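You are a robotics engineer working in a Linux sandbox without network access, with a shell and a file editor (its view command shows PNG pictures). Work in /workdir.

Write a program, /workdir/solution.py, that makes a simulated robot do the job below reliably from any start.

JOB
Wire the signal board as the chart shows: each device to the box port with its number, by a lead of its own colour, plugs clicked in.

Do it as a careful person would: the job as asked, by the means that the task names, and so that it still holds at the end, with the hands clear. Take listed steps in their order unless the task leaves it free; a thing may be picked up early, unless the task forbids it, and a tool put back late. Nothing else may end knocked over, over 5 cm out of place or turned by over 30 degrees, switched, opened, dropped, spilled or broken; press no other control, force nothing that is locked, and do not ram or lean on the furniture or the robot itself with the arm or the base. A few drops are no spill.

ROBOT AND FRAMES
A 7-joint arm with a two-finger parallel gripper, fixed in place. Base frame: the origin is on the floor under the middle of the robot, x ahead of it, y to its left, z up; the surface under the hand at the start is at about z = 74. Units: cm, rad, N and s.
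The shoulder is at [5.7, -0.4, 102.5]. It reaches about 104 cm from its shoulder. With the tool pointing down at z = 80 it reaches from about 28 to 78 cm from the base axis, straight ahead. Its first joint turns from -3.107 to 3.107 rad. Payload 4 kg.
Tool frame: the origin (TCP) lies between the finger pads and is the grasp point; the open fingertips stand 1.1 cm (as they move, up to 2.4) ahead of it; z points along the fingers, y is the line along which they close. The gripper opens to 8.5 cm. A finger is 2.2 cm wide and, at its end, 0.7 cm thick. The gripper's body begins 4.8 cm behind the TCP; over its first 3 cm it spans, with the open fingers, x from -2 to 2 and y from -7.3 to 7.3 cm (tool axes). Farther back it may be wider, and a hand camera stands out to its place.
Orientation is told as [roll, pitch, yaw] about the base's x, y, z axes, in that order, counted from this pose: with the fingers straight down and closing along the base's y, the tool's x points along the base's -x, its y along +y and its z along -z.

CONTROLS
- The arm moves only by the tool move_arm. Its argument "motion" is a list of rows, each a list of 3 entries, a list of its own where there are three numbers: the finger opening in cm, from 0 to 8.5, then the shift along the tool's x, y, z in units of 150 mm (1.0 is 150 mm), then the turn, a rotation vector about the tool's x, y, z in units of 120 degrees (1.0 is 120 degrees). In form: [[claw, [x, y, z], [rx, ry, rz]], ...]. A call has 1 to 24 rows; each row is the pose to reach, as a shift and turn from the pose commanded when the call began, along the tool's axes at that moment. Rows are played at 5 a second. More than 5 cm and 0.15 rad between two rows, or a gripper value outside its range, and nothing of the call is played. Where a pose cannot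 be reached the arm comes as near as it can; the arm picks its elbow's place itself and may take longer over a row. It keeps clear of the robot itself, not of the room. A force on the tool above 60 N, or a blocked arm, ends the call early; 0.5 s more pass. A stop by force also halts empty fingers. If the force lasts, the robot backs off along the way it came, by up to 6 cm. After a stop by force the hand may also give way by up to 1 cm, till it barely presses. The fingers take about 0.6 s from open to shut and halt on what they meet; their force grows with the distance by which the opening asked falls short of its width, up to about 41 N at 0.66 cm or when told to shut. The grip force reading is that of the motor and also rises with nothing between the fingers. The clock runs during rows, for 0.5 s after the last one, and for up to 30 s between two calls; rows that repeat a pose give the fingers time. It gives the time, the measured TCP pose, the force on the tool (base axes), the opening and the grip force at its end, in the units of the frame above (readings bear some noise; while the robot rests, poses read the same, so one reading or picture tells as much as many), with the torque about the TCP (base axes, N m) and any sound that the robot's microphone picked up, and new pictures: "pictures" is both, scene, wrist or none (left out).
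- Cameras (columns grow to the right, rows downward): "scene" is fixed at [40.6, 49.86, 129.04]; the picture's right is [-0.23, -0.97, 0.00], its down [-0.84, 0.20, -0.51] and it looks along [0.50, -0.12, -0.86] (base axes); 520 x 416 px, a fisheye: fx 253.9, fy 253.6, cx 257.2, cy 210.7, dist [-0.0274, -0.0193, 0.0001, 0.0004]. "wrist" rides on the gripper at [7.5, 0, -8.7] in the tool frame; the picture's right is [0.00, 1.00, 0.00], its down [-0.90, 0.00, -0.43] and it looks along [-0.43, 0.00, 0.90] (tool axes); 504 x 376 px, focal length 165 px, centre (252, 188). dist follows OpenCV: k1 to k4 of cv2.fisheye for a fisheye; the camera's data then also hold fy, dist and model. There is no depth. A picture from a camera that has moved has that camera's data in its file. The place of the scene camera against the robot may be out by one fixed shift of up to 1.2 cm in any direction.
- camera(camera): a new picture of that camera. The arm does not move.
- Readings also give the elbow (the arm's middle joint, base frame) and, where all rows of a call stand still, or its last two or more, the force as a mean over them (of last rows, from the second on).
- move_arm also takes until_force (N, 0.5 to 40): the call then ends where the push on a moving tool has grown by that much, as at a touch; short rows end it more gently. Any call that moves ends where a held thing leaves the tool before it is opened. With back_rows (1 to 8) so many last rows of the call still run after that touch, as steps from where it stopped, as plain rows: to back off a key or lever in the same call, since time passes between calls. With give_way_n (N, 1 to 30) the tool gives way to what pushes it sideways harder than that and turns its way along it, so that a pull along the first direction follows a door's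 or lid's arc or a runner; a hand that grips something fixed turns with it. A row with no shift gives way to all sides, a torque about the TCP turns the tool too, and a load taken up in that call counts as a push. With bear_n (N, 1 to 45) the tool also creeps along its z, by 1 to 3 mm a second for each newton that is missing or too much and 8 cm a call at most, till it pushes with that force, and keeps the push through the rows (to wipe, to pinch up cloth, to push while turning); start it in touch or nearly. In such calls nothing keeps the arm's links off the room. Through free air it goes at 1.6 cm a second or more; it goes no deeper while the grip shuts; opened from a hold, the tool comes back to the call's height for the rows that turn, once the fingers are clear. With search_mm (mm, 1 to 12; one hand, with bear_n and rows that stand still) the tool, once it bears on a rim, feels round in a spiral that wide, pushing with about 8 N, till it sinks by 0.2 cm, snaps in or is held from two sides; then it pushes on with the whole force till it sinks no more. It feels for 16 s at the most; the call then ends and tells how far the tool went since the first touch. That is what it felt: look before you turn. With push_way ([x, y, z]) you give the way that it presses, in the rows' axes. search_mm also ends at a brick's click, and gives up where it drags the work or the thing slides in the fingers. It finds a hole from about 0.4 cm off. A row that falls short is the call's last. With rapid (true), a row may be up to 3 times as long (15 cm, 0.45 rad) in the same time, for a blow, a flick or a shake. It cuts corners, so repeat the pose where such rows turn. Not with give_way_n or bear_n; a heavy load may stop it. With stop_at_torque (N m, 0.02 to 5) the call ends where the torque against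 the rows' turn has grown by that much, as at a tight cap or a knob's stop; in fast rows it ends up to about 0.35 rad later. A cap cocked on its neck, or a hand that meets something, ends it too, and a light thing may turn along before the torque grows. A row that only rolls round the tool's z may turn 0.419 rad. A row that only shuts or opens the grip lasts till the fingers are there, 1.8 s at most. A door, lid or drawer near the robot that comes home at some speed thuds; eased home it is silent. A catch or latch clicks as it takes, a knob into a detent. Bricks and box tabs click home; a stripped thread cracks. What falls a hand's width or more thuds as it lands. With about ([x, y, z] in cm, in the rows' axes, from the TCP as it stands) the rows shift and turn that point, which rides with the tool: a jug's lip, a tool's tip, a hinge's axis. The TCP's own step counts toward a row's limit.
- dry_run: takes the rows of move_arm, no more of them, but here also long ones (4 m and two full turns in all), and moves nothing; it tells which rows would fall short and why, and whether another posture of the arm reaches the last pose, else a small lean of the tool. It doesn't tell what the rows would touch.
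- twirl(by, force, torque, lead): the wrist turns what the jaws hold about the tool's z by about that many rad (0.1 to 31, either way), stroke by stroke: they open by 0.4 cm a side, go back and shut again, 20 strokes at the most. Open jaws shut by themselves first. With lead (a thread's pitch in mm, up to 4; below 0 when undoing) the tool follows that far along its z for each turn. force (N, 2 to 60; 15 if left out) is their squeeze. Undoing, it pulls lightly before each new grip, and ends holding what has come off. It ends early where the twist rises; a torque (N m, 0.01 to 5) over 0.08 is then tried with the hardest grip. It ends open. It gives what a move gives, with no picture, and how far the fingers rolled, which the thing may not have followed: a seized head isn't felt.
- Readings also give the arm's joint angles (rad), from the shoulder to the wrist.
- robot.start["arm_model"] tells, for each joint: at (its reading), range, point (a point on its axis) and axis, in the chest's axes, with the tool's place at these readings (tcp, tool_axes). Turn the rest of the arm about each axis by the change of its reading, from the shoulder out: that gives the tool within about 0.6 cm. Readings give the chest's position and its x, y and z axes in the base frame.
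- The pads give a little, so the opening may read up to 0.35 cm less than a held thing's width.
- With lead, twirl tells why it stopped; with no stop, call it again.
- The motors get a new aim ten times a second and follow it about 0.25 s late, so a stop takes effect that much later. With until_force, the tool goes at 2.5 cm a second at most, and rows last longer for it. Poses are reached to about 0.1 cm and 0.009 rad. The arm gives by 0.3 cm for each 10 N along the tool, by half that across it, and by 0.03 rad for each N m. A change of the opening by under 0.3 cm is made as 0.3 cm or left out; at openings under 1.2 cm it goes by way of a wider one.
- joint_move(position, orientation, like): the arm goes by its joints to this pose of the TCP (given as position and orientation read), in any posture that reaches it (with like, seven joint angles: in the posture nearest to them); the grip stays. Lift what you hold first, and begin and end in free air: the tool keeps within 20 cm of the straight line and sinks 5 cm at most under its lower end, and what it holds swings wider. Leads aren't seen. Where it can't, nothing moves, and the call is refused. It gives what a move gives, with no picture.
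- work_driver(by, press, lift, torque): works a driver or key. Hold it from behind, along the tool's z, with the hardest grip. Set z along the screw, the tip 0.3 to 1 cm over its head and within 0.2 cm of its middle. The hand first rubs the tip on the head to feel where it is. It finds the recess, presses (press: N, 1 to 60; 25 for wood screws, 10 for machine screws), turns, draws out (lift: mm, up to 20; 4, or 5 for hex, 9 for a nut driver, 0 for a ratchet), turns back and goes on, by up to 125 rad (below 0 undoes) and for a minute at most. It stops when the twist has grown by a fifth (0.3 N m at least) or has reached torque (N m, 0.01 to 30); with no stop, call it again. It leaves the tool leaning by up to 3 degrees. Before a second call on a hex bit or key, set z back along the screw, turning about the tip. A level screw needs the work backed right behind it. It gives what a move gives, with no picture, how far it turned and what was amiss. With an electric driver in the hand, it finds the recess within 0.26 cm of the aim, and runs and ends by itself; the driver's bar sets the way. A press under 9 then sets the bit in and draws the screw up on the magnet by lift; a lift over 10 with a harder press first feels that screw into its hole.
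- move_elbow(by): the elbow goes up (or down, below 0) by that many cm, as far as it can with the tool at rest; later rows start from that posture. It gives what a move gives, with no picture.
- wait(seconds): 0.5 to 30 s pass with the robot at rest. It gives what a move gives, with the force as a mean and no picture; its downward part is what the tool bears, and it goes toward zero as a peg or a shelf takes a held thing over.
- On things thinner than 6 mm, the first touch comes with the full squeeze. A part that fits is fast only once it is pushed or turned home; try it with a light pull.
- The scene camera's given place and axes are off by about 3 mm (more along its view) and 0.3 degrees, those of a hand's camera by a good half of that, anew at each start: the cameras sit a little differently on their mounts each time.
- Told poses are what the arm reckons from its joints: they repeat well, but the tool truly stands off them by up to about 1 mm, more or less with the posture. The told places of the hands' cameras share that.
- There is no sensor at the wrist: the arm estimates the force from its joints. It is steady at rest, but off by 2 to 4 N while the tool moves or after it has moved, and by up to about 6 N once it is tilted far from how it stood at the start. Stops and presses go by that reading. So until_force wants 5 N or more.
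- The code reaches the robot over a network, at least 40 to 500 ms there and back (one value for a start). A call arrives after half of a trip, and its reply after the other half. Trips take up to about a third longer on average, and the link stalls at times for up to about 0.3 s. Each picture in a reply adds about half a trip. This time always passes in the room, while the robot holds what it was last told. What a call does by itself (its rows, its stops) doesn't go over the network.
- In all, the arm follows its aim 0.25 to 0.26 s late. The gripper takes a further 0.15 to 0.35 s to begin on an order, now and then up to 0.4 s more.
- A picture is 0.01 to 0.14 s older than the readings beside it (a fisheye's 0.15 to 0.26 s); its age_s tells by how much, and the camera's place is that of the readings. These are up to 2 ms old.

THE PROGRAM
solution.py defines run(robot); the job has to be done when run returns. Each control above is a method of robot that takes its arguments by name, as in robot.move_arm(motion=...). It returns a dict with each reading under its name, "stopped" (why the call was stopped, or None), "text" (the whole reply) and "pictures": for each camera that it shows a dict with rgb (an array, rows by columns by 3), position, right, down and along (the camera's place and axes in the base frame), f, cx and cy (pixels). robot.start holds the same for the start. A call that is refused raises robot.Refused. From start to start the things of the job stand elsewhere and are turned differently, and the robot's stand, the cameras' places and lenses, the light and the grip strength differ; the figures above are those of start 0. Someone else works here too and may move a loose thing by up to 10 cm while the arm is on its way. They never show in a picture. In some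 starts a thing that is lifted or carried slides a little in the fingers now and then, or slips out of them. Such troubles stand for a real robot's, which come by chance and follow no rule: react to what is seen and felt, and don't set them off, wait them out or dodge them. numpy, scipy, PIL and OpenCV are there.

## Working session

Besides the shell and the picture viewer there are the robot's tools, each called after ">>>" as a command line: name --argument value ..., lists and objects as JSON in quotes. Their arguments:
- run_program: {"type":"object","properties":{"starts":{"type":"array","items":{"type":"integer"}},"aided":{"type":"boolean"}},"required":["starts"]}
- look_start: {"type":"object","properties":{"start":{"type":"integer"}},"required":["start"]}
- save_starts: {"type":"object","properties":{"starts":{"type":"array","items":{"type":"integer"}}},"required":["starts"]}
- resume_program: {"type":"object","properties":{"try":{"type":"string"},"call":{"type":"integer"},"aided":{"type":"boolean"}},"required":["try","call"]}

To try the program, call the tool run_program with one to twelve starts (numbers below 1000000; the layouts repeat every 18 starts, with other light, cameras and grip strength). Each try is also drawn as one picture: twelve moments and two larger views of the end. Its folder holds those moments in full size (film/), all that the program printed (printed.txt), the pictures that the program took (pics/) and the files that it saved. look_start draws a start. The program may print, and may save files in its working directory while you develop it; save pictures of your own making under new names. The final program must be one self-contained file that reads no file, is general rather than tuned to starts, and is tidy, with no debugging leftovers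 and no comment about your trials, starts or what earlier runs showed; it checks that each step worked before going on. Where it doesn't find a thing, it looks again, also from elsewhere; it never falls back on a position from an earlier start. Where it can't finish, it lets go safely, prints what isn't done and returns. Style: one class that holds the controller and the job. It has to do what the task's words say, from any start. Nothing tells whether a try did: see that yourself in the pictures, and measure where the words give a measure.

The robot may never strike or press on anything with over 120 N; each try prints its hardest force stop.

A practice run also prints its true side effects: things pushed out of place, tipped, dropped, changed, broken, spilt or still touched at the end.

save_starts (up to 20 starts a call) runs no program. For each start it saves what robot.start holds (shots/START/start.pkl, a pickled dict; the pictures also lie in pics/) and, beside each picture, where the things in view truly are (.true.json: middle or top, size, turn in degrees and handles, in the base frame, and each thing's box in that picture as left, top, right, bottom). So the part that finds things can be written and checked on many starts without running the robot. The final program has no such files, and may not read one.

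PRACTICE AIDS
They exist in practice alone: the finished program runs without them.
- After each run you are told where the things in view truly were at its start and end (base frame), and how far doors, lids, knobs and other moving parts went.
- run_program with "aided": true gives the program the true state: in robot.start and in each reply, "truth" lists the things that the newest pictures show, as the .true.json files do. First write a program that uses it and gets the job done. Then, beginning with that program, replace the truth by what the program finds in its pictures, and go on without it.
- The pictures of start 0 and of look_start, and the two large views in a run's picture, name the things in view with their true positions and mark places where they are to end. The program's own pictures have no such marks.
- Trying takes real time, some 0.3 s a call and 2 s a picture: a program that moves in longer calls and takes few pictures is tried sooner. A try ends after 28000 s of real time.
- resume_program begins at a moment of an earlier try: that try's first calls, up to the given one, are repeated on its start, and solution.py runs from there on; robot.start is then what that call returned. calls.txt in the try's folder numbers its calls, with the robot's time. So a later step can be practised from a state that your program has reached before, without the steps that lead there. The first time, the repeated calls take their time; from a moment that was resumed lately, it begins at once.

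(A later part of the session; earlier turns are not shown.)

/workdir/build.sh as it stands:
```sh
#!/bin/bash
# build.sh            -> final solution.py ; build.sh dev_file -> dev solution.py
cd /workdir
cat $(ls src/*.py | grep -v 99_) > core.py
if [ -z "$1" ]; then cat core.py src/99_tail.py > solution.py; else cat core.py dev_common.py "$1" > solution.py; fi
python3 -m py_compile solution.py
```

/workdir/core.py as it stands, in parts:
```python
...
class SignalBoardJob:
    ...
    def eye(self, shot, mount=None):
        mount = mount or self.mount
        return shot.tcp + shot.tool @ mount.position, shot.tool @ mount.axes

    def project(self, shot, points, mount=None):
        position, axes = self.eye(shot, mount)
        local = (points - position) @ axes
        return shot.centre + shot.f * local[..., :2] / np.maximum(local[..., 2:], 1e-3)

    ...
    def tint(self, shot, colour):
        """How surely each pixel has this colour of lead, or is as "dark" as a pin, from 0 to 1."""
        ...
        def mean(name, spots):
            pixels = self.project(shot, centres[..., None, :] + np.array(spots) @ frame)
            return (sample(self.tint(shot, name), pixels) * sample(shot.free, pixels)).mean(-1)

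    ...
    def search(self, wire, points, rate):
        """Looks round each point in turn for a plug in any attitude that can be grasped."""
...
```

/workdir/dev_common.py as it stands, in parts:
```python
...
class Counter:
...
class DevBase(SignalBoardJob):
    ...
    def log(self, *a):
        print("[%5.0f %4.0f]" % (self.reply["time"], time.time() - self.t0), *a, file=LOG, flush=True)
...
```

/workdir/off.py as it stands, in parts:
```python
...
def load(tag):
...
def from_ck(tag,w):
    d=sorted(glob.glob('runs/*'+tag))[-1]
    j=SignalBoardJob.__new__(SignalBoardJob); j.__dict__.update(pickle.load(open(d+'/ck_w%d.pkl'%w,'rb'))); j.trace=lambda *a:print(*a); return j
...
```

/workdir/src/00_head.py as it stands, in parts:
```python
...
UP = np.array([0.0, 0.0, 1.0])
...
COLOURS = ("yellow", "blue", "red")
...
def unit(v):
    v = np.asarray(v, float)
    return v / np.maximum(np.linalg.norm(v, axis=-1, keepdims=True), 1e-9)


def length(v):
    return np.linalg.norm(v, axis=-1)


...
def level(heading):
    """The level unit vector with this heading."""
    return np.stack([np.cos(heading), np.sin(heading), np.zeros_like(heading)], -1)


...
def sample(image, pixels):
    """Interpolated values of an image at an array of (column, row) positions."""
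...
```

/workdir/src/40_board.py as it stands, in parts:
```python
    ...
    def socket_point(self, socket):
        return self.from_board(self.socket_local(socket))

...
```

```bash
cd /workdir; cat src/70_insert.py; cat dev_common.py; cat d_a.py; cat off.py; cat ed.py; cat sm.py
```

```text
    # -------------------------------------------------------------- plugging

    def upright_poses(self, point, bearings, held=None):
        """Tool poses that hold the plug pin down with its tip at the point, the hand standing off along the bearings."""
        held = held or self.held or USUAL_HOLD
        lean = -np.arctan2(held.way[0], held.way[2])
        axes = attitude(np.column_stack([bearings + np.pi * (lean > 0), 0 * bearings + lean, 0 * bearings]))
        return point - axes @ (held.centre + TIP * held.way), axes

    def rate_bearings(self, socket, held=None):
        """The bearings from which the hand might plug into a socket, and their costs."""
        bearings = np.radians(np.arange(-175, 180, 5))
        positions, axes = self.upright_poses(self.socket_point(socket) - PIN_LENGTH * UP, bearings, held)
        cost = sum(self.pose_cost(positions - back * axes[:, :, 2], axes, READY - 0.5, shyness=0.7) for back in (0, 6))
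        finished_side = self.sweep * bearings > 0
        cost += np.abs(np.abs(bearings) - np.pi / 2) + (4.0 * ~finished_side if socket[0] == "device" else 1.2 * finished_side)
        return bearings, cost + 3 * ramp(np.abs(bearings), 1.4, 0.7)

    def plan_insertion(self, socket, side=0):
        """The bearing from which the hand best reaches a socket, if need be from the given side."""
        bearings, cost = self.rate_bearings(socket)
        best = int(np.argmin(cost + 7 * (side * bearings < 0)))
        self.trace("insertion", socket, np.degrees(bearings[best]), cost[best])
        if not np.isfinite(cost[best]):
            raise Trouble("the socket cannot be reached")
        return bearings[best]

    def styles_for(self, socket, styles):
        """These ways to pinch a plug, each made dearer by the trouble of reaching the socket in it."""
        extra = []
        for angle in np.radians([lean for lean, _, _ in styles]):
            held = Record(centre=USUAL_HOLD.centre * [np.sign(angle), 1, 1],
                          way=np.array([np.sign(angle) * np.cos(angle), 0, abs(np.sin(angle))]))
            extra.append(min(self.rate_bearings(socket, held)[1].min(), 20))
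        return [(lean, flip, wish + more - min(extra)) for (lean, flip, wish), more in zip(styles, extra)]

    def hover(self, socket, bearing, height):
        positions, axes = self.upright_poses(self.socket_point(socket) + height * UP, np.array([bearing]))
        return self.station(positions[0], axes[0])

    def lane(self):
        return (self.edge + PLATE_SPAN[0]) / 2

    def carry_lead(self, socket, bearing, bend, inwards):
        """Hoists a lead by its held plug, stands its free end in front of the board and goes to the device.

        The free end is stood this much nearer to the board than usual; gives that point.
        """
        goal = self.hover(socket, bearing, 2.0)
        side = -np.sign(bearing)
        offsets = np.arange(-4.0, 14.0)
        u = self.lane() + 2.4 + 0.9 * bend * side + inwards
        spots = np.column_stack([0 * offsets + u, self.slot_v(socket[1]) + side * offsets, 0 * offsets - BOARD_HEIGHT])
        spot = spots[np.argmin(np.abs(offsets - 9) + 20 * ramp(self.room_at(self.from_board(spots)), 5.0, 0.0)), :2]
        along = heading_of(-side * self.board.axes[:, 1])
        slant = goal[4] + np.radians(42)
        inner = PLATE_SPAN[0] - 3

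        def over(u, v, height, heading, lean):
            """The station from which the free end hangs over this spot."""
            offset = 7.5 * level(heading) - 1.3 * bend * level(heading - np.pi / 2)
            return np.array([*(self.from_board([u, v, height]) + offset), heading, lean, 0.0])

        def hoist(here):
            chains, extra = [], []
            u0, v0, _ = self.to_board(here[:3] - 7.5 * level(here[3]))
            beside = u0 > inner and abs(v0) > PLATE_SPAN[2]
            start = np.array([max(u0, inner), np.sign(v0) * max(abs(v0), 30) if beside else v0])
            gate = np.array([inner, np.sign(v0) * 28]) if beside else spot
            for pull, swing, ease in zip(*grid([0.0, 0.3, 0.6, 1.0], [0.0, 0.5], [0.0, 0.35, 0.7])):
                hoisted = over(*(start + pull * (gate - start)), 30, here[3] + swing * (along - here[3]), slant)
                chain = [(here + hoisted) / 2 + [0, 0, 2, 0, 0, 0], hoisted]
                if beside:
                    chain.append(over(*gate, 30, (hoisted[3] + along) / 2, slant))
                chains.append([here] + [self.eased(station, ease) for station in chain + [over(*spot, 29, along, slant)]])
                extra.append(20 * pull + 10 * swing + 15 * ease)
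            return chains, np.array(extra)

        def land(here):
            stood = [over(*spot, height, along, goal[4] * share) for height, share in ((11, 1.0), (13, 0.7), (15, 0.3))]
            return [[here, low, goal + [0, 0, 2.5, 0, 0, 0], goal] for low in stood], np.array([0, 10, 20])

        if not self.take_route(hoist):
            raise Trouble("there is no way to the front of the board")
        self.note(self.robot.wait(seconds=3))
        self.trace("hanging")
        if not self.take_route(land, step=1.5):
            raise Trouble("there is no way to the device")
        return self.from_board([*spot, -BOARD_HEIGHT])

    def carry_free_end(self, anchor, socket, bearing):
        """Takes the second plug over the first one to its socket."""
        goal = self.hover(socket, bearing, 2.0)
        base = self.socket_point(anchor)
        raising = np.sign(self.held.way[0])

        def plan(here):
            chains, extra = [], []
            for top, slant in zip(*grid([18.0, 15.0, 12.0], [0.7, 1.0, 0.4])):
                up = np.array([*here[:2], base[2] + 10, here[3], (here[4] + goal[4] + raising * slant) / 2, here[5] / 2])
                up[:2] += 0.2 * (base - here[:3])[:2]
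                over = np.array([*(base + self.board.axes @ [-3, 0, top]), goal[3], goal[4] + raising * slant, 0])
                above = np.array([*goal[:2], base[2] + top - 3, goal[3], goal[4] + raising * 0.35, 0])
                above[:2] += (2 * level(bearing) + 0.2 * (base - goal[:3]))[:2]
                chains.append([here, up, over, above, goal + [0, 0, 3, 0, 0, 0], goal])
                extra.append(3 * (18 - top) + 5 * abs(slant - 0.7))
            return chains, np.array(extra)

        if not self.take_route(plan, rest=2):
            raise Trouble("there is no way to the socket")

    def tip_height(self, socket):
        tip = self.position + self.axes @ (self.held.centre + TIP * self.held.way)
        return tip[2] - self.socket_point(socket)[2]

    def peck(self, socket, position, axes, clear):
        """Lowers the pin lightly at one spot; gives how high its tip then is over the board."""
        over = position + clear * UP
        lifted = np.append(self.aim[0][:2], over[2])
        self.play(self.line(lifted, axes, 1.0) + self.line(over, axes, 1.0, (lifted, axes)))
        self.glide(position + (clear - 1.3) * UP, step=0.12, until_force=6)
        return self.tip_height(socket)

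    def feel_top(self, socket, position, axes):
        """The height at which the pin's tip meets the top beside the socket, where no cable lies."""
        surface = self.peck(socket, position - 1.4 * self.board.axes[:, 0], axes, 0.7)
        if surface > 0.25:
            surface = min(surface, self.peck(socket, position + 1.15 * self.board.axes[:, 0], axes, surface + 0.4))
        return surface

    def find_hole(self, socket, position, axes, surface, count):
        """Feels for the socket with the pin at so many spots round a pose; gives the pose that fits, or None."""
        across = axes[:, 1]
        out = np.cross(across, UP)
        spots = np.column_stack(grid(np.arange(-4, 5), np.arange(-2, 3))).astype(float)
        spots[:, 0] += spots[:, 1] % 2 / 2
        spots *= [0.25, 0.21]
        tried = []
        for a, b in spots[np.argsort(np.hypot(spots[:, 0], 1.7 * spots[:, 1]), kind="stable")][:count]:
            shift = a * out + b * across
            height = self.peck(socket, position + shift, axes, surface + 0.3)
            tried.append(float(round(height - surface, 2)))
            if height < surface - 0.18:
                self.trace("PECKS", socket, round(surface, 2), tried, np.array([a, b]))
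                return position + shift
        self.trace("pecks", surface, tried)
        return None

    def straighten(self, socket, offset, surface):
        """Turns the hand about the pin in the socket, as a plug that was found this far off sits askew in the fingers."""
        position, axes = self.aim
        pivot = self.socket_point(socket) + (surface - 0.3) * UP
        tilt = turn(np.cross(UP, -0.5 * offset) / TIP)
        self.aim = (pivot + tilt @ (self.position - pivot), tilt @ axes)

    def sweep_aside(self, position, axes, entry):
        """Lifts the plug and slides it low across the socket from the entry's side, to push cables out of its way."""
        start = position + self.board.axes @ entry
        if not np.isfinite(self.pose_cost(start[None], axes[None], READY - 0.5)[0]):
            return False
        lifted = np.append(self.position[:2], position[2] + 4)
        self.play(self.line(lifted, axes, 1.0) + self.line(start + 4 * UP, axes, 1.0, (lifted, axes)))
        self.glide(start + 0.25 * UP, step=0.4, until_force=7)
        self.glide(position + 0.45 * (position - start) + 0.25 * UP, step=0.4, until_force=8)
        return True

    def push_home(self, socket, surface):
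        """Pushes the plug in, rocking it in widening circles, as it jams unless it stands straight."""
        position, axes = self.aim
        straight = position + axes @ self.held.centre
        log = []
        for radius, force in ((0, 9), (0, 17), (0, 19), (0.22, 19), (0, 19), (0.32, 20), (0, 20), (0.42, 22), (0, 24), (0.3, 26)):
            drift = (self.position + self.axes @ self.held.centre - straight) * [1, 1, 0]
            if not log:
                drift *= 0
            sink = np.clip(0.07 * (force + self.idle - self.reply["ft_force"][2]), 0.05, 0.7)
            position = position - np.clip(0.6 * drift, -0.1, 0.1) - sink * UP
            circle = [(position + radius * level(a), axes) for a in np.linspace(0, 2.25 * np.pi, 10 * (radius > 0))]
            self.play(self.line(position, axes, 0.25) + circle + [(position, axes)])
            log.append("%.2f/%.0f" % (self.tip_height(socket) - surface, self.reply["ft_force"][2] - self.idle))
            if self.clicked or self.tip_height(socket) < surface - PIN_LENGTH - 0.7:
                break
        self.trace("PUSH", self.clicked, " ".join(log), (self.position + self.axes @ self.held.centre - self.socket_point(socket))[:2], (straight - self.socket_point(socket))[:2])
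        self.glide(self.position + 0.05 * UP, axes, step=0.5)
        return self.clicked

    def insert(self, socket, bearing):
        """Plugs the held plug into a socket, lets go and backs away."""
        self.check_hold()
        self.idle = self.reply["ft_force"][2]
        self.clicked = False
        positions, axes = self.upright_poses(self.socket_point(socket), np.array([bearing]))
        position, axes = positions[0], axes[0]
        surface = self.feel_top(socket, position, axes)
        hole = None
        for entry in (None, (2.6, 0, 0), (0, -2.6 * self.sweep, 0), (-2.6, 0, 0)):
            around = position if hole is None else hole
            if entry is None or self.sweep_aside(around + min(surface, 0.2) * UP, axes, entry):
                surface = surface if entry is None else self.feel_top(socket, around, axes) if surface > 0.25 else surface
                found = self.find_hole(socket, around, axes, surface, 21 if entry is None else 9)
                if found is not None:
                    hole = found
                    self.straighten(socket, hole - position, surface)
                    if self.push_home(socket, surface):
                        break
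            self.check_hold()
        else:
            raise Trouble("the plug did not click in")
        self.seated.add(socket)
        self.grip(READY - 0.5)
        self.held = None
        self.back_away(bearing)
        self.opening = READY

    def back_away(self, bearing):
        """Draws the open fingers off a seated plug, and on till they are out of reach of its lead."""
        position, axes = self.aim
        ends = position + np.outer([3, 9, 10], -axes[:, 2]) + np.outer([0.5, 1.5, 6.0], level(bearing))
        if not np.isfinite(self.pose_cost(ends[-1:], axes[None], READY, margin=1.0)[0]):
            ends = ends[:-1]
        poses = self.line(ends[0], axes, 1.5)
        for end in ends[1:]:
            poses += self.line(end, axes, start=poses[-1])
        self.play(poses)

    def unplug(self, socket, wire):
        """Takes a plug out of its socket again, in a grasp fit for plugging."""
        self.seated.remove(socket)
        try:
            tip = self.socket_point(socket) - PIN_LENGTH * UP
            positions, axes = self.upright_poses(tip, np.array([self.plan_insertion(socket, -wire.bend)]))
            self.take(Record(colour=wire.colour, centre=tip + TIP * UP, way=-UP),
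                      Record(position=positions[0], axes=axes[0], opening=READY, flat=False, for_plugging=True,
                             width=2 * PLUG_RADIUS, info=0))
        except Trouble:
            self.seated.add(socket)
            raise



import pickle, time, sys, traceback
np.set_printoptions(precision=2, suppress=True, linewidth=220)
LOG = open("log.txt", "w")
class Counter:
    def __init__(self, robot, n=0):
        self.__dict__.update(r=robot, n=n, start=robot.start, Refused=robot.Refused, last=None)
    def __getattr__(self, name):
        f = getattr(self.r, name)
        def call(**k):
            self.n += 1
            self.last = f(**k)
            return self.last
        return call
class DevBase(SignalBoardJob):
    def __init__(self, robot, state=None):
        self.t0 = time.time(); self.shots = []
        if state:
            d = pickle.load(open(state, "rb")); n = d.pop("n")
            self.__dict__.update(d); self.robot = Counter(robot, n)
            if "position" in robot.start: self.note(robot.start)
        else:
            super().__init__(Counter(robot))
    def checkpoint(self, name):
        d = {k: v for k, v in self.__dict__.items() if k not in ("robot", "shots", "t0", "reply")}
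        d["n"] = self.robot.n
        d["reply"] = {k: v for k, v in self.reply.items() if k != "pictures"}
        pickle.dump(d, open("ck_%s.pkl" % name, "wb")); self.log("CHECKPOINT", name, "call", self.robot.n)
    def log(self, *a):
        print("[%5.0f %4.0f]" % (self.reply["time"], time.time() - self.t0), *a, file=LOG, flush=True)
    def note(self, reply):
        super().note(reply)
        h = reply.get("heard")
        if h and h != "snap": self.log("HEARD", h, "call", getattr(self.robot, "n", 0))
    def shoot(self):
        s = super().shoot()
        self.shots.append(Record(rgb=s.rgb.astype(np.uint8), f=s.f, tcp=s.tcp, tool=s.tool, centre=s.centre, time=self.reply["time"], joints=self.joints, truth=self.robot.last.get("truth")))
        s.id = len(self.shots) - 1
        return s
    def play(self, poses, opening=None, **o):
        ok = super().play(poses, opening, **o)
        if not ok and not ("until_force" in o and self.reply["stopped"]):
            self.log("play failed:", self.position, self.joints, [l[:160] for l in self.reply["text"].split("\n") if l.startswith(("stopped", "out of"))])
        return ok
    def swing(self, p, a, j):
        t = self.reply["time"]; q = self.joints
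        ok = super().swing(p, a, j); self.log("swing", ok, "%.1fs" % (self.reply["time"] - t)); return ok
    def raise_elbow(self):
        t = self.reply["time"]; q = self.joints; p = self.position
        super().raise_elbow(); self.log("elbow", q, "->", self.joints, self.position - p, "%.1fs" % (self.reply["time"] - t))
    def dump(self, **extra):
        pickle.dump(dict(shots=self.shots, board=self.board, mount=self.mount, chart=self.chart, table=self.table, white=self.white, edge=self.edge, **extra), open("dump.pkl", "wb"))
    def trace(self, *a):
        self.log(*[np.round(x, 2) if isinstance(x, (float, np.floating)) else x for x in a], "#%d" % (len(self.shots) - 1))
    def scene(self):
        return self.robot.camera(camera="scene")
    def things(self, colour, near=None, reach=34, fresh=True):
        r = self.scene() if fresh else self.robot.last
        out = []
        for t in r.get("truth") or []:
            if colour in t["name"] and ("plug" in t["name"] or "lead" in t["name"]):
                c = np.array(t["centre"])
                if near is None or length(c - near) < reach:
                    b = self.to_board(c) + [0, 0, 4]
                    if "plug" in t["name"]: out.append("P(%.1f %.1f %.1f t%d)" % (*b, t.get("tilt", 0)))
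                    else: out.append("L(%.0f %.0f %.0f)" % tuple(b))
        return " ".join(out)
    def lead_state(self, A, reply=None):
        r = reply or self.robot.last
        T = r.get("truth") or []
        for t in T:
            if "lead" in t["name"]:
                c = np.array(t["corners"])
                for cc in (c, c[::-1]):
                    if length(cc[0] - A) < 3.6:
                        ps = [p for p in T if "plug" in p["name"] and length(np.array(p["centre"]) - cc[-1]) < 3.2]
                        ps.sort(key=lambda p: abs(length(np.array(p["centre"]) - cc[-1]) - 2.67))
                        B = np.array(ps[0]["centre"]) if ps else None
                        return cc, B
        return None, None
    def lead_text(self, A, sock):
        cc, B = self.lead_state(A)
        if cc is None: return "unseen"
        s = self.socket_local(sock) - [0, 0, 4]
        f = lambda p: "(%.0f %.0f %.0f)" % tuple(self.to_board(p) - s)
        if B is None: return "tail%s" % f(cc[-1]) + " via " + f(cc[1]) + f(cc[2])
        w = unit(B - cc[-1])
        return "B(%5.1f %5.1f %4.1f h%4d p%3d)" % (*(self.to_board(B - 0.425 * w) - s), np.degrees(heading_of(w)), np.degrees(np.arcsin(w[2]))) + " via " + f(cc[1]) + f(cc[2])
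class Limit(Exception): pass
class Dev(DevBase):
    def trace(self, *a):
        if a[0] == "FREE END" and self.robot.last.get("truth") is not None:
            a = a + ("|", self.lead_text(self.socket_point(self.wire.device) + 2.1 * UP, self.wire.device), "bend", self.wire.bend)
        super().trace(*a)
    def advance(self, wire):
        self.wire = wire; self.steps += 1
        if self.steps > 8 or self.reply["time"] > 1900: raise SystemExit
        super().advance(wire)
def run(robot):
    j = Dev(robot)
    try:
        j.survey(); j.log("survey", j.board.origin, len(j.loose))
        for k, w in enumerate(j.wires):
            j.steps = 0; j.checkpoint("w%d" % k)
            if not j.wire_up(w): j.log("GAVE UP"); break
            if j.popped or k in (3, 8):
                j.popped = False
                for v in (10, -10): j.look(j.from_board([3, v, 0]), 27, 0, 0.7)
                j.trace("looked")
    except SystemExit: j.log("STOPPED")
    except Exception:
        j.log(traceback.format_exc()[-900:])
    j.dump()
# offline helpers
import pickle,glob,sys,numpy as np,cv2,time
from core import *
np.set_printoptions(precision=2,suppress=True,linewidth=200)
class FakeRobot:
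    class Refused(Exception): pass
def load(tag):
    d=sorted(glob.glob('runs/*'+tag))[-1]
    st=int(d.split('start')[-1])
    D=pickle.load(open(d+'/dump.pkl','rb'))
    r=FakeRobot(); r.start=pickle.load(open('shots/%d/start.pkl'%(st%18),'rb'))
    j=SignalBoardJob(r); j.mount=D['mount']; j.board=D['board']; j.chart=D['chart']
    for k in ('table','white','edge'):
        if k in D: setattr(j,k,D[k])
    shots=[]
    for s in D['shots']:
        s.rgb=s.rgb.astype(np.float32); s.tints={}
        if not hasattr(s,'free'):
            rows,columns=np.indices(s.rgb.shape[:2])
            s.free=(rows<s.centre[1]+4.5+0.6*np.maximum(np.abs(columns-s.centre[0])-50,0)).astype(np.float32)
        shots.append(s)
    return j,shots,D
def save(name,ims,cols=1,scale=1):
    ims=[np.clip(i,0,255).astype(np.uint8) for i in ims]
    ims=[np.dstack([i]*3) if i.ndim==2 else i for i in ims]
    H=max(i.shape[0] for i in ims);W=max(i.shape[1] for i in ims)
    ims=[cv2.copyMakeBorder(i,0,H-i.shape[0]+2,0,W-i.shape[1]+2,cv2.BORDER_CONSTANT) for i in ims]
    while len(ims)%cols: ims.append(ims[0]*0)
    im=np.vstack([np.hstack(ims[i:i+cols]) for i in range(0,len(ims),cols)])
    if scale!=1: im=cv2.resize(im,None,fx=scale,fy=scale,interpolation=cv2.INTER_CUBIC if scale>1 else cv2.INTER_AREA)
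    cv2.imwrite('v/'+name+'.png',im[...,::-1])
def draw_plug(j,s,im,p,col=(255,0,255),k=1):
    f=axes_from(p.way,np.cross(p.way,p.centre-j.eye(s)[0])); c=np.array([level(a) for a in np.arange(16)*np.pi/8])@f.T
    for part in (BARREL,PIN):
        r=(j.project(s,np.concatenate([p.centre+a*p.way+b*c for a,b in part]))+.5)*k-.5
        cv2.polylines(im,[(cv2.convexHull(r.astype(np.float32))*16).astype(np.int32)],True,col,1,cv2.LINE_AA,4)
def bright(s): return np.clip(s.rgb*210/np.percentile(s.rgb,90),0,255).astype(np.uint8).copy()
def from_ck(tag,w):
    d=sorted(glob.glob('runs/*'+tag))[-1]
    j=SignalBoardJob.__new__(SignalBoardJob); j.__dict__.update(pickle.load(open(d+'/ck_w%d.pkl'%w,'rb'))); j.trace=lambda *a:print(*a); return j
def put(j,q):
    j.joints=np.array(q,float); t,a,_,_=j.forward(j.joints[None]); j.position,j.axes=t[0],a[0]; j.aim=(t[0],a[0])
def why(j,chain,count=28):
    st=j.spread(chain,count)[0]; ax=attitude(st[:,3:]); q=j.joints[None].copy(); out=[]
    for k in range(count):
        a,m=j.approach_joints(q,st[k:k+1,:3],ax[k:k+1],3)
        P,R=j.hand_at(st[k,:3],ax[k],READY); gap=(np.minimum(j.fixture_gap(P),P[:,2]-j.table-0.5)-R).min()
        print(k,st[k,:3],np.degrees(st[k,3:]),a[0],"miss %.3f jump %.2f gap %.1f arm %.1f"%(m[0],np.abs(a-q).max(),gap,j.arm_gap(a)[0])); q=a
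def sub(path, a, b, count=1):
    path='/workdir/src/'+path
    s=open(path).read(); assert a in s, (path,a); open(path,'w').write(s.replace(a,b,count))
def between(path, start, end, new):
    path='/workdir/src/'+path
    s=open(path).read(); a=s.index(start); b=s.index(end,a) if end else len(s); open(path,'w').write(s[:a]+new+s[b:])
import sys,glob,re
# compact summary of logs: sm.py run-number [starts]
for d in sorted(glob.glob('/workdir/runs/%s_start*'%sys.argv[1]),key=lambda d:int(d.split('start')[1])):
    st=d.split('start')[1]
    if len(sys.argv)>2 and st not in sys.argv[2:]: continue
    out=[]
    for l in open(d+'/log.txt'):
        m=re.match(r'\[ *(\d+) +\d+\] (.*)',l)
        if not m:
            if l.strip(): out.append('\n   '+l.strip()[:150])
            continue
        t,b=m.groups(); k=b.split()[0]; sh=b.split('#')[-1] if '#' in b else ''
        if k=='CHECKPOINT': out.append('\n %s@%s/%ss'%(b.split()[1],b.split()[3],t))
        elif k=='chosen': out.append('pick'+('' if 'True' in b else '(crude)'))
        elif k=='PECKS':
            s=re.match(r"PECKS \('(.)\w+', (\d)\) (\S+) \[(.*?)\]",b); out.append('%s%s:%d'%(s[1],s[2],len(s[4].split(',')))+('' if abs(float(s[3]))<0.25 else '(s%s)'%s[3]))
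        elif k=='PUSH': out[-1]+='/%d%s'%(b.count('/'),'' if 'True' in b else ' NOCLICK')
        elif k=='FREE':
            n=[float(x) for x in re.findall(r'-?\d+\.?\d*',b.split('|')[0].split('#')[0])]
            if 'None' in b: out.append('B:none#%s'%sh+' '+b.split('|')[-1].split('via')[0].strip()*('|' in b))
            else: out.append('B(%.1f %.0f h%d p%d)%s'%(n[2],n[3],n[5],n[6],'' if 'True' in b else 'crude'))
        elif k=='TROUBLE': out.append('!%s#%s'%(b[8:].split(' #')[0].replace('the ','')[-42:],sh))
        elif k=='set': out.append('set')
        elif k in('swing','measured','insertion','closing','hanging','grip','pecks','survey'): pass
        elif k=='elbow': out.append('e')
        else: out.append(b[:110])
    print('== start',st,' '.join(out))
```

```bash
cd /workdir; python3 - <<'E'
import json,glob,collections
for s in (0,1,5):
    names=collections.Counter()
    for f in glob.glob('shots/%d/pics/*.true.json'%s):
        d=json.load(open(f))
        T=d if isinstance(d,list) else d.get('things',d)
        print(s,f,[t['name'] for t in T])
        if s==0 and 'scene' in f:
            for t in T[:3]: print({k:v for k,v in t.items() if k not in('corners',)})
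E
ls runs/036_start0; cat runs/036_start0/printed.txt | tail -5; cat shots.py; cat sock.py; grep -n looked runs/036_start*/log.txt | cut -c1-80
```

```text
0 shots/0/pics/000_wrist.true.json ['yellow lead', 'yellow plug', 'yellow plug', 'blue lead', 'blue plug', 'blue plug', 'yellow lead', 'yellow plug', 'yellow plug', 'blue lead', 'blue plug', 'blue plug', 'red lead', 'red plug', 'red plug', 'blue lead']
0 shots/0/pics/000_scene.true.json ['yellow lead', 'yellow plug', 'yellow plug', 'blue lead', 'blue plug', 'blue plug', 'yellow lead', 'yellow plug', 'yellow plug', 'blue lead', 'blue plug', 'blue plug', 'red lead', 'red plug', 'red plug', 'blue lead']
{'name': 'yellow lead', 'centre': [69.1, 34.3, 74.3], 'top_z': 74.7, 'box': [265, 197, 323, 227]}
{'name': 'yellow plug', 'centre': [68.3, 24.2, 74.8], 'size': [1.6, 1.6, 5.3], 'yaw': 111.0, 'tilt': 90, 'foot_top_z': [74.0, 75.6], 'box': [322, 201, 340, 211]}
{'name': 'yellow plug', 'centre': [71.7, 24.6, 74.8], 'size': [1.6, 1.6, 5.3], 'yaw': 153.0, 'tilt': 90, 'foot_top_z': [74.0, 75.6], 'box': [316, 192, 334, 200]}
1 shots/1/pics/000_wrist.true.json ['yellow lead', 'yellow plug', 'yellow plug', 'blue lead', 'blue plug', 'blue plug', 'yellow lead', 'yellow plug', 'yellow plug', 'blue lead', 'blue plug', 'blue plug', 'red lead', 'red plug', 'red plug', 'blue lead']
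1 shots/1/pics/000_scene.true.json ['yellow lead', 'yellow plug', 'yellow plug', 'blue lead', 'blue plug', 'blue plug', 'yellow lead', 'yellow plug', 'yellow plug', 'blue lead', 'blue plug', 'blue plug', 'red lead', 'red plug', 'red plug', 'blue lead']
5 shots/5/pics/000_wrist.true.json ['yellow lead', 'yellow plug', 'yellow plug', 'blue lead', 'blue plug', 'blue plug', 'yellow lead', 'yellow plug', 'yellow plug', 'blue lead', 'blue plug', 'blue plug', 'red lead', 'red plug', 'red plug', 'blue lead']
5 shots/5/pics/000_scene.true.json ['yellow lead', 'yellow plug', 'yellow plug', 'blue lead', 'blue plug', 'blue plug', 'yellow lead', 'yellow plug', 'yellow plug', 'blue lead', 'blue plug', 'blue plug', 'red lead', 'red plug', 'red plug', 'blue lead']
calls.txt
ck_w0.pkl
ck_w1.pkl
ck_w2.pkl
ck_w3.pkl
ck_w4.pkl
ck_w5.pkl
ck_w6.pkl
ck_w7.pkl
ck_w8.pkl
dump.pkl
film
film.png
log.txt
pics
printed.txt
solution.py
from off import *
# shots.py run scale cols ids...
j,shots,D=load(sys.argv[1]); ims=[]
for k in sys.argv[4:]:
    im=bright(shots[int(k)])[:300].copy(); cv2.putText(im,k,(5,20),0,0.6,(255,0,255),2); ims.append(im)
save('s',ims,int(sys.argv[3]),float(sys.argv[2]))
from off import *
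# sock.py tag row slot [from to]: crops round one socket in all shots that see it
j,shots,D=load(sys.argv[1]); sock=(sys.argv[2],int(sys.argv[3])); P=j.socket_point(sock); ims=[]
a,b=(int(sys.argv[4]),int(sys.argv[5])) if len(sys.argv)>4 else (0,len(shots))
for k,s in list(enumerate(shots))[a:b]:
    e,ax=j.eye(s); z=(P-e)@ax[:,2]
    px=j.project(s,P)
    if z>3 and 25<px[0]<480 and 15<px[1]<200 and length(P-e)<40:
        sc=6.5*s.f/z; M=np.array([[sc/110,0,px[0]-sc],[0,sc/110,px[1]-sc]])
        im=cv2.warpAffine(bright(s),M,(220,220),flags=cv2.INTER_CUBIC|cv2.WARP_INVERSE_MAP)
        cv2.circle(im,(110,110),2,(255,0,255),1); cv2.putText(im,str(k),(3,15),0,0.5,(255,0,255),1); ims.append(im)
print(len(ims)); save('s',ims[-10:],5)
runs/036_start0/log.txt:40:[  269  330] looked #20
runs/036_start0/log.txt:109:[  669  805] looked #44
runs/036_start0/log.txt:206:[ 1319 1552] looked #100
runs/036_start0/log.txt:224:[ 1451 1722] looked #107
runs/036_start1/log.txt:83:[  556  697] looked #51
runs/036_start1/log.txt:102:[  671  847] looked #59
runs/036_start1/log.txt:204:[ 1372 1732] looked #124
runs/036_start1/log.txt:247:[ 1644 2118] looked #139
runs/036_start10/log.txt:88:[  571  748] looked #42
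runs/036_start11/log.txt:110:[  728  797] looked #49
runs/036_start11/log.txt:248:[ 1714 1950] looked #101
runs/036_start13/log.txt:110:[  741  848] looked #62
runs/036_start13/log.txt:227:[ 1458 1702] looked #100
runs/036_start15/log.txt:87:[  557  697] looked #42
runs/036_start15/log.txt:138:[  836 1086] looked #59
runs/036_start15/log.txt:181:[ 1139 1476] looked #91
runs/036_start2/log.txt:98:[  599  765] looked #39
runs/036_start2/log.txt:213:[ 1431 1867] looked #89
runs/036_start4/log.txt:104:[  745  906] looked #57
runs/036_start4/log.txt:196:[ 1351 1654] looked #85
runs/036_start9/log.txt:48:[  354  409] looked #38
runs/036_start9/log.txt:102:[  663  771] looked #57
```

```bash
cd /workdir; python3 shots.py 036_start0 1.3 2 99 100 106 107; cp v/s.png v/s1.png; python3 - <<'E'
from off import *
for st in range(18):
    pass
for st in (0,1,2,3,4,5):
    j=from_ck('036_start%d'%st,0)
    import collections
    print(st,collections.Counter(p.colour for p in j.loose),collections.Counter(w.colour for w in j.wires))
E
```

```text
0 Counter({'yellow': 8, 'blue': 8, 'red': 2}) Counter({'blue': 4, 'yellow': 4, 'red': 1})
1 Counter({'blue': 8, 'yellow': 8, 'red': 2}) Counter({'blue': 4, 'yellow': 4, 'red': 1})
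2 Counter({'blue': 8, 'yellow': 8, 'red': 2}) Counter({'blue': 4, 'yellow': 4, 'red': 1})
3 Counter({'yellow': 8, 'blue': 8, 'red': 2}) Counter({'blue': 4, 'yellow': 4, 'red': 1})
4 Counter({'blue': 8, 'yellow': 8, 'red': 2}) Counter({'blue': 4, 'yellow': 4, 'red': 1})
5 Counter({'blue': 8, 'yellow': 8, 'red': 2}) Counter({'blue': 4, 'yellow': 4, 'red': 1})
```

View /workdir/v/s1.png

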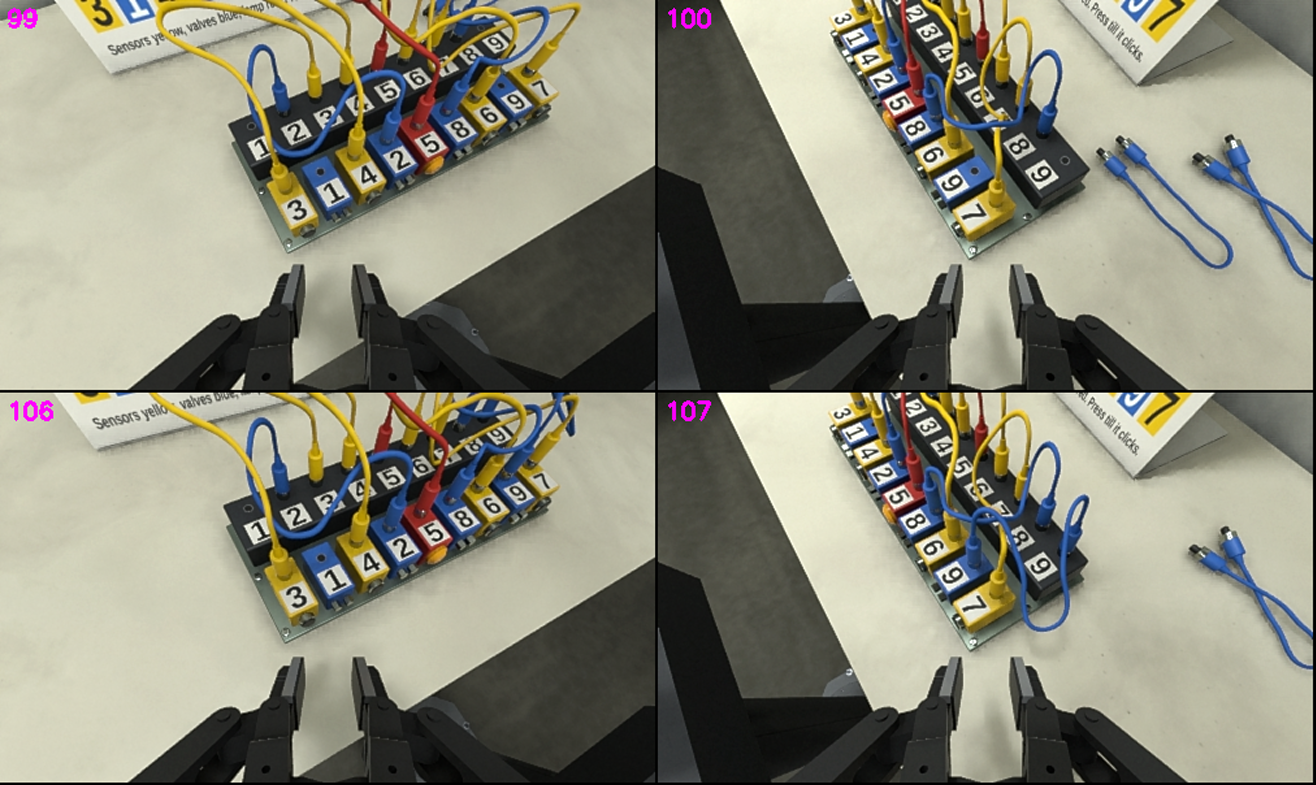

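```bash
cd /workdir; sed -n 1,45p runs/036_start0/log.txt | cut -c1-200; python3 shots.py 036_start0 1.0 3 12 14 16 18 19 20 43 44 60
```

```text
[    9    5] swing True 8.9s
[   52   62] survey [51.16  6.91 78.01] 18
[   52   62] CHECKPOINT w0 call 26
[   52   62] insertion ('device', 1) 90.0 0.39 #9
[   52   62] chosen blue [-12.93  25.66  -3.2 ] -110.0 True -1.0 #9
[   58   71] measured [-9.71 24.7   0.8 ] [-109.22   -0.  ] 0.98 #11
[   58   71] measured [-12.89  25.79   0.8 ] [-109.34   -0.  ] 0.97 #11
[   69   83] closing #11
[   71   84] grip 1.55 41.4 [-0.47  0.01  1.92] [ 0.74 -0.01  0.67] [42.    0.    0.    0.62 -0.1   2.9   2.78] [-109.53   42.23   -0.23] #11
[   72   87] insertion ('device', 1) 95.0 0.63 #11
[   86  112] hanging #11
[  101  134] PECKS ('device', 1) 0.05 [-0.33] [0. 0.] #11
[  104  139] PUSH True -0.52/8 -0.72/16 -1.11/14 [0.02 0.02] [0. 0.] #11
[  115  149] measured [-7.35  9.33  1.57] [123.1  -28.44] 0.96 #13
[  115  150] FREE END [-8.2 10.6] (array([-7.35,  9.33,  1.57]), array([123.1 , -28.44]), True) | unseen bend -1.0 #13
[  124  154] closing #13
[  126  156] grip 1.52 41.1 [-0.8   0.07  1.71] [0.72 0.   0.69] [ 44.     0.   -15.     0.62   0.3    2.3    6.39] [133.71  14.21 -13.41] #13
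[  127  157] insertion ('port', 0) -90.0 0.78 #13
[  150  195] PECKS ('port', 0) 0.02 [-0.03, -0.27] [-0.25  0.  ] #13
[  154  199] PUSH True -0.48/6 -0.66/13 -1.10/11 [0.03 0.15] [0.   0.12] #13
[  158  203] CHECKPOINT w1 call 76
[  158  204] insertion ('device', 3) 145.0 1.52 #13
[  164  209] HEARD pop call 77
[  164  210] chosen blue [-2.78 25.67 -3.2 ] -90.0 True -1.0 #14
[  169  216] measured [ 0.56 25.91  0.8 ] [-87.19  -0.  ] 0.99 #16
[  169  216] measured [-2.8  25.72  0.8 ] [-87.27  -0.  ] 0.98 #16
[  179  223] closing #16
[  181  224] grip 1.55 41.5 [-0.5   0.04  1.97] [0.74 0.   0.67] [42.    0.    0.    0.62 -0.1   2.9   1.32] [-87.35  41.88   0.23] #16
[  182  226] insertion ('device', 3) 140.0 1.44 #16
[  196  244] hanging #16
[  210  267] PECKS ('device', 3) 0.03 [-0.26] [0. 0.] #16
[  213  270] PUSH True -0.49/8 -1.05/10 [ 0.05 -0.02] [0. 0.] #16
[  225  280] measured [-6.64 -1.05  1.73] [159.95 -29.24] 0.98 #18
[  225  281] FREE END [-8.2 -4.8] (array([-6.64, -1.05,  1.73]), array([159.95, -29.24]), True) | unseen bend -1.0 #18
[  230  284] closing #18
[  232  286] grip 1.55 40.8 [ 0.8  -0.04  1.98] [-0.85 -0.15  0.5 ] [-30.    10.     0.     0.62   0.3    2.9    4.38] [-10.18  -0.57  -0.11] #18
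[  233  288] insertion ('port', 1) -90.0 0.78 #18
[  249  313] PECKS ('port', 1) 0.01 [-0.36] [0. 0.] #18
[  253  317] PUSH True -0.53/6 -0.72/16 -1.13/11 [ 0.01 -0.01] [0. 0.] #18
[  269  330] looked #20
[  269  330] CHECKPOINT w2 call 128
[  269  331] insertion ('device', 0) 130.0 1.09 #20
[  274  335] chosen yellow [ -9.13 -26.81  -3.2 ] 100.0 True -1.0 #21
[  281  341] measured [ -9.16 -26.83   0.8 ] [103.18  -0.  ] 0.88 #23
[  291  349] closing #23
```

View /workdir/v/s.png

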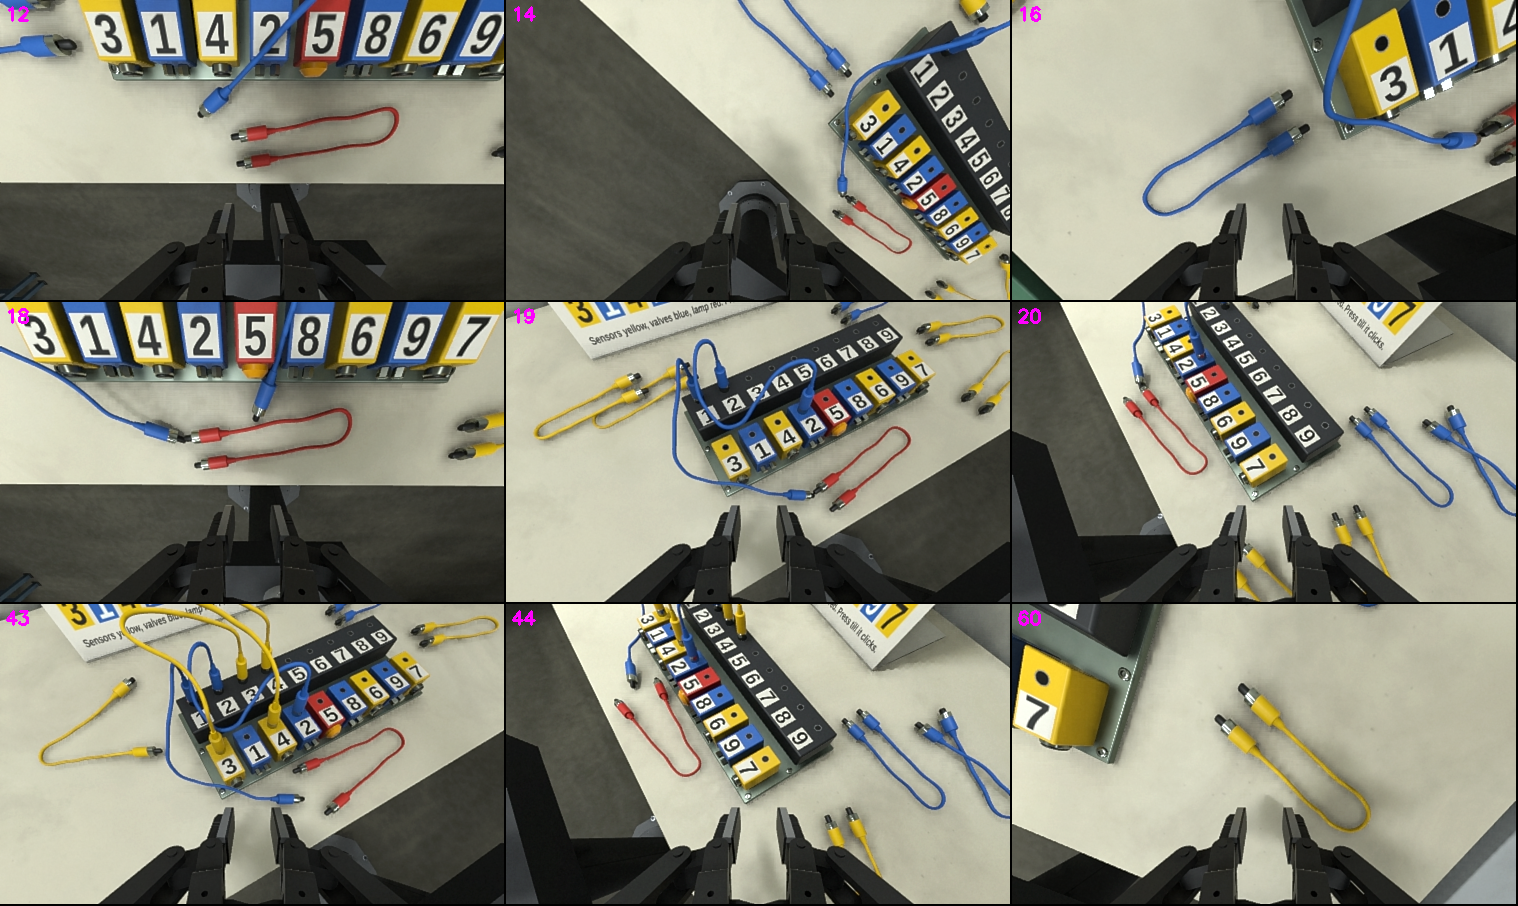

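```bash
cd /workdir; ./build.sh d_a.py; cat > t_chk.py <<'E'
from off import *
import re
def presence(j,shot,sock,colour):
    base=j.socket_point(sock); eye=j.eye(shot)[0]
    out=unit((eye-base)*[1,1,0]); side=np.cross(UP,out)
    spots=[base+w*UP+k*side+np.sqrt(max(r*r-k*k,0))*out*0.5 for w,r,ks in ((1.9,.8,(-.4,0,.4)),(2.5,.8,(-.4,0,.4)),(3.1,.8,(-.4,0,.4)),(3.7,.4,(0,)),(4.1,.3,(0,))) for k in ks]
    px=j.project(shot,np.array(spots))
    if sample(shot.free,px).min()<0.9 or length(base-eye)>36: return None
    own=sample(j.tint(shot,colour),px); anyc=np.max([sample(j.tint(shot,c),px) for c in COLOURS],0)
    return own.mean(),anyc.mean()
for st in (0,1,2,4,11,13,15,9,10):
    j,shots,D=load('036_start%d'%st); w=from_ck('036_start%d'%st,0).wires
    ids=[int(l.split('#')[1]) for l in open('runs/036_start%d/log.txt'%st) if 'looked' in l]
    for k in ids:
        row=[]
        for wire in w:
            for sock in (wire.device,wire.port):
                r=[presence(j,shots[i],sock,wire.colour) for i in (k-1,k)]; r=[x for x in r if x]
                row.append('%s%d:'%(sock[0][0],sock[1])+('%d/%d'%(min(9,10*min(x[0] for x in r)),min(9,10*min(x[1] for x in r))) if r else '-'))
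        print(st,k,' '.join(row))
E
python3 t_chk.py
```

```text
0 20 d1:7/7 p0:9/9 d3:9/9 p1:9/9 d0:6/6 p2:0/0 d2:5/5 p3:0/0 d4:0/4 p4:0/0 d6:4/8 p5:0/0 d8:8/8 p6:0/0 d5:0/4 p7:0/0 d7:6/8 p8:0/0
0 44 d1:7/7 p0:9/9 d3:9/9 p1:9/9 d0:9/9 p2:9/9 d2:9/9 p3:9/9 d4:0/4 p4:0/0 d6:4/8 p5:0/0 d8:8/8 p6:0/0 d5:0/4 p7:0/0 d7:6/8 p8:0/0
0 100 d1:7/7 p0:0/0 d3:9/9 p1:9/9 d0:9/9 p2:9/9 d2:9/9 p3:9/9 d4:9/9 p4:9/9 d6:6/8 p5:9/9 d8:9/9 p6:2/7 d5:9/9 p7:9/9 d7:7/8 p8:0/0
0 107 d1:6/6 p0:0/0 d3:9/9 p1:9/9 d0:9/9 p2:9/9 d2:9/9 p3:9/9 d4:9/9 p4:7/9 d6:7/8 p5:9/9 d8:9/9 p6:5/7 d5:9/9 p7:9/9 d7:9/9 p8:9/9
1 51 d1:9/9 p0:7/9 d3:9/9 p1:4/7 d0:9/9 p2:9/9 d2:5/5 p3:0/0 d4:3/3 p4:0/0 d6:1/2 p5:0/0 d8:1/1 p6:0/0 d5:2/2 p7:0/0 d7:0/2 p8:0/0
1 59 d1:9/9 p0:9/9 d3:9/9 p1:6/8 d0:9/9 p2:9/9 d2:9/9 p3:9/9 d4:3/3 p4:0/0 d6:1/2 p5:0/0 d8:2/2 p6:0/0 d5:2/2 p7:0/0 d7:0/1 p8:0/0
1 124 d1:9/9 p0:7/8 d3:9/9 p1:4/8 d0:9/9 p2:9/9 d2:9/9 p3:8/9 d4:9/9 p4:9/9 d6:9/9 p5:9/9 d8:9/9 p6:9/9 d5:2/2 p7:0/0 d7:0/1 p8:0/1
1 139 d1:9/9 p0:7/8 d3:9/9 p1:5/8 d0:9/9 p2:9/9 d2:9/9 p3:7/9 d4:9/9 p4:9/9 d6:9/9 p5:9/9 d8:9/9 p6:9/9 d5:9/9 p7:9/9 d7:9/9 p8:9/9
2 39 d1:9/9 p0:9/9 d3:9/9 p1:9/9 d0:9/9 p2:9/9 d2:9/9 p3:9/9 d4:1/3 p4:0/0 d6:0/4 p5:0/0 d8:6/6 p6:0/0 d5:0/3 p7:0/0 d7:5/5 p8:0/0
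2 89 d1:9/9 p0:9/9 d3:9/9 p1:9/9 d0:9/9 p2:9/9 d2:9/9 p3:9/9 d4:9/9 p4:8/9 d6:9/9 p5:9/9 d8:9/9 p6:9/9 d5:9/9 p7:9/9 d7:9/9 p8:9/9
4 57 d1:9/9 p0:9/9 d3:9/9 p1:9/9 d0:9/9 p2:9/9 d2:9/9 p3:9/9 d4:0/3 p4:0/0 d6:2/7 p5:0/0 d8:8/8 p6:0/0 d5:0/4 p7:0/0 d7:5/7 p8:0/0
4 85 d1:9/9 p0:9/9 d3:9/9 p1:9/9 d0:9/9 p2:9/9 d2:9/9 p3:9/9 d4:9/9 p4:6/9 d6:9/9 p5:9/9 d8:9/9 p6:7/9 d5:4/5 p7:9/9 d7:9/9 p8:9/9
11 49 d1:9/9 p0:9/9 d3:9/9 p1:8/8 d0:9/9 p2:9/9 d2:9/9 p3:9/9 d4:0/3 p4:0/0 d6:6/6 p5:0/0 d8:2/2 p6:0/0 d5:0/4 p7:0/0 d7:4/4 p8:0/0
11 101 d1:9/9 p0:9/9 d3:9/9 p1:9/9 d0:9/9 p2:9/9 d2:9/9 p3:9/9 d4:9/9 p4:9/9 d6:9/9 p5:4/8 d8:9/9 p6:9/9 d5:9/9 p7:9/9 d7:9/9 p8:9/9
13 62 d1:9/9 p0:1/6 d3:9/9 p1:9/9 d0:9/9 p2:9/9 d2:9/9 p3:9/9 d4:1/3 p4:0/0 d6:5/8 p5:0/0 d8:0/0 p6:0/0 d5:0/4 p7:0/0 d7:2/8 p8:0/0
13 100 d1:9/9 p0:3/7 d3:9/9 p1:9/9 d0:9/9 p2:9/9 d2:9/9 p3:7/9 d4:9/9 p4:6/9 d6:9/9 p5:9/9 d8:9/9 p6:3/5 d5:9/9 p7:9/9 d7:9/9 p8:7/7
15 42 d1:9/9 p0:9/9 d3:9/9 p1:9/9 d0:9/9 p2:9/9 d2:9/9 p3:9/9 d4:0/3 p4:0/0 d6:0/4 p5:0/0 d8:5/5 p6:0/0 d5:0/2 p7:0/0 d7:5/5 p8:0/0
15 59 d1:9/9 p0:9/9 d3:9/9 p1:9/9 d0:6/6 p2:0/0 d2:9/9 p3:9/9 d4:9/9 p4:9/9 d6:9/9 p5:9/9 d8:5/5 p6:0/0 d5:0/2 p7:0/0 d7:5/5 p8:0/0
15 91 d1:9/9 p0:9/9 d3:9/9 p1:9/9 d0:6/6 p2:0/0 d2:9/9 p3:9/9 d4:9/9 p4:9/9 d6:9/9 p5:9/9 d8:9/9 p6:9/9 d5:0/3 p7:0/0 d7:5/5 p8:0/0
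9 38 d1:9/9 p0:9/9 d3:9/9 p1:8/8 d0:6/6 p2:0/0 d2:5/5 p3:0/0 d4:0/4 p4:0/0 d6:3/8 p5:0/0 d8:8/8 p6:0/0 d5:0/4 p7:0/0 d7:5/8 p8:0/0
9 57 d1:9/9 p0:9/9 d3:9/9 p1:9/9 d0:9/9 p2:9/9 d2:9/9 p3:9/9 d4:0/4 p4:0/0 d6:0/4 p5:0/0 d8:8/8 p6:0/0 d5:0/4 p7:0/0 d7:5/7 p8:0/0
10 42 d1:9/9 p0:6/9 d3:9/9 p1:8/9 d0:9/9 p2:9/9 d2:9/9 p3:9/9 d4:1/3 p4:0/0 d6:0/4 p5:0/0 d8:6/6 p6:0/0 d5:0/3 p7:0/0 d7:6/6 p8:0/0
```

```bash
cd /workdir; cat > t_chk.py <<'E'
from off import *
import re
def bare(j,shot,sock):
    base=j.socket_point(sock); eye=j.eye(shot)[0]; d=eye-base
    if length(d[:2])>0.55*d[2] or length(d)>36: return None
    px=j.project(shot,base+0.2*level(np.arange(6)*np.pi/3))
    if sample(shot.free,px).min()<0.9 or px[:,1].min()<3: return None
    rgb=sample(shot.rgb/j.white,px); light=np.percentile(shot.rgb.max(-1)[shot.free>0],80)
    return (rgb.max(-1)-rgb.min(-1)).mean()/light, length(d), length(d[:2])/d[2]
R=[]
for st in (1,2,4,11,13,9,10,3,5,7):
    j,shots,D=load('036_start%d'%st); w=from_ck('036_start%d'%st,0).wires
    col={s:x.colour for x in w for s in (x.device,x.port)}
    when={}; cur=None
    for l in open('runs/036_start%d/log.txt'%st):
        m=re.search(r"PECKS \('(\w+)', (\d)\)",l)
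        if m: cur=(m[1],int(m[2]))
        if 'PUSH True' in l: when.setdefault(cur,[]).append(int(l.split('#')[1]))
    for k,s in enumerate(shots):
        for sock in col:
            b=bare(j,s,sock)
            if b is None or len(when.get(sock,[]))>1: continue
            R.append((st,k,sock,col[sock],sock in when and k>when[sock][0],*b))
for row in ('device','port'):
  for c in COLOURS:
    for seated in (False,True):
        v=np.array([r[5] for r in R if r[2][0]==row and r[3]==c and r[4]==seated])
        if len(v): print(row,c,seated,len(v),np.percentile(v,[0,5,50,90,95,100]))
print([(r[0],r[1],r[2],r[3],np.round(r[5:],2)) for r in R if r[4] and r[5]<0.25])
E
python3 t_chk.py
```

```text
device yellow False 82 [0.   0.01 0.03 0.12 0.14 0.2 ]
device yellow True 66 [0.35 0.41 0.57 0.66 0.68 0.71]
device blue False 100 [0.   0.   0.04 0.16 0.19 0.27]
device blue True 51 [0.18 0.22 0.33 0.42 0.47 0.54]
device red False 51 [0.   0.   0.04 0.21 0.22 0.35]
device red True 13 [0.31 0.31 0.39 0.45 0.47 0.49]
port yellow False 82 [0.01 0.01 0.02 0.02 0.03 0.2 ]
port yellow True 5 [0.38 0.39 0.57 0.68 0.68 0.69]
port blue False 43 [0.01 0.01 0.03 0.15 0.17 0.25]
port blue True 103 [0.23 0.28 0.33 0.41 0.44 0.62]
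port red False 38 [0.01 0.01 0.02 0.21 0.34 0.77]
[(1, 38, ('device', 1), 'blue', array([ 0.2 , 18.42,  0.47])), (1, 47, ('device', 1), 'blue', array([ 0.22, 17.88,  0.42])), (2, 72, ('device', 5), 'blue', array([ 0.21, 18.18,  0.53])), (2, 73, ('device', 3), 'blue', array([ 0.18, 17.34,  0.42])), (2, 81, ('device', 5), 'blue', array([ 0.22, 17.71,  0.37])), (9, 97, ('device', 1), 'blue', array([ 0.22, 17.  ,  0.37])), (10, 34, ('port', 1), 'blue', array([ 0.23, 26.41,  0.41]))]
```

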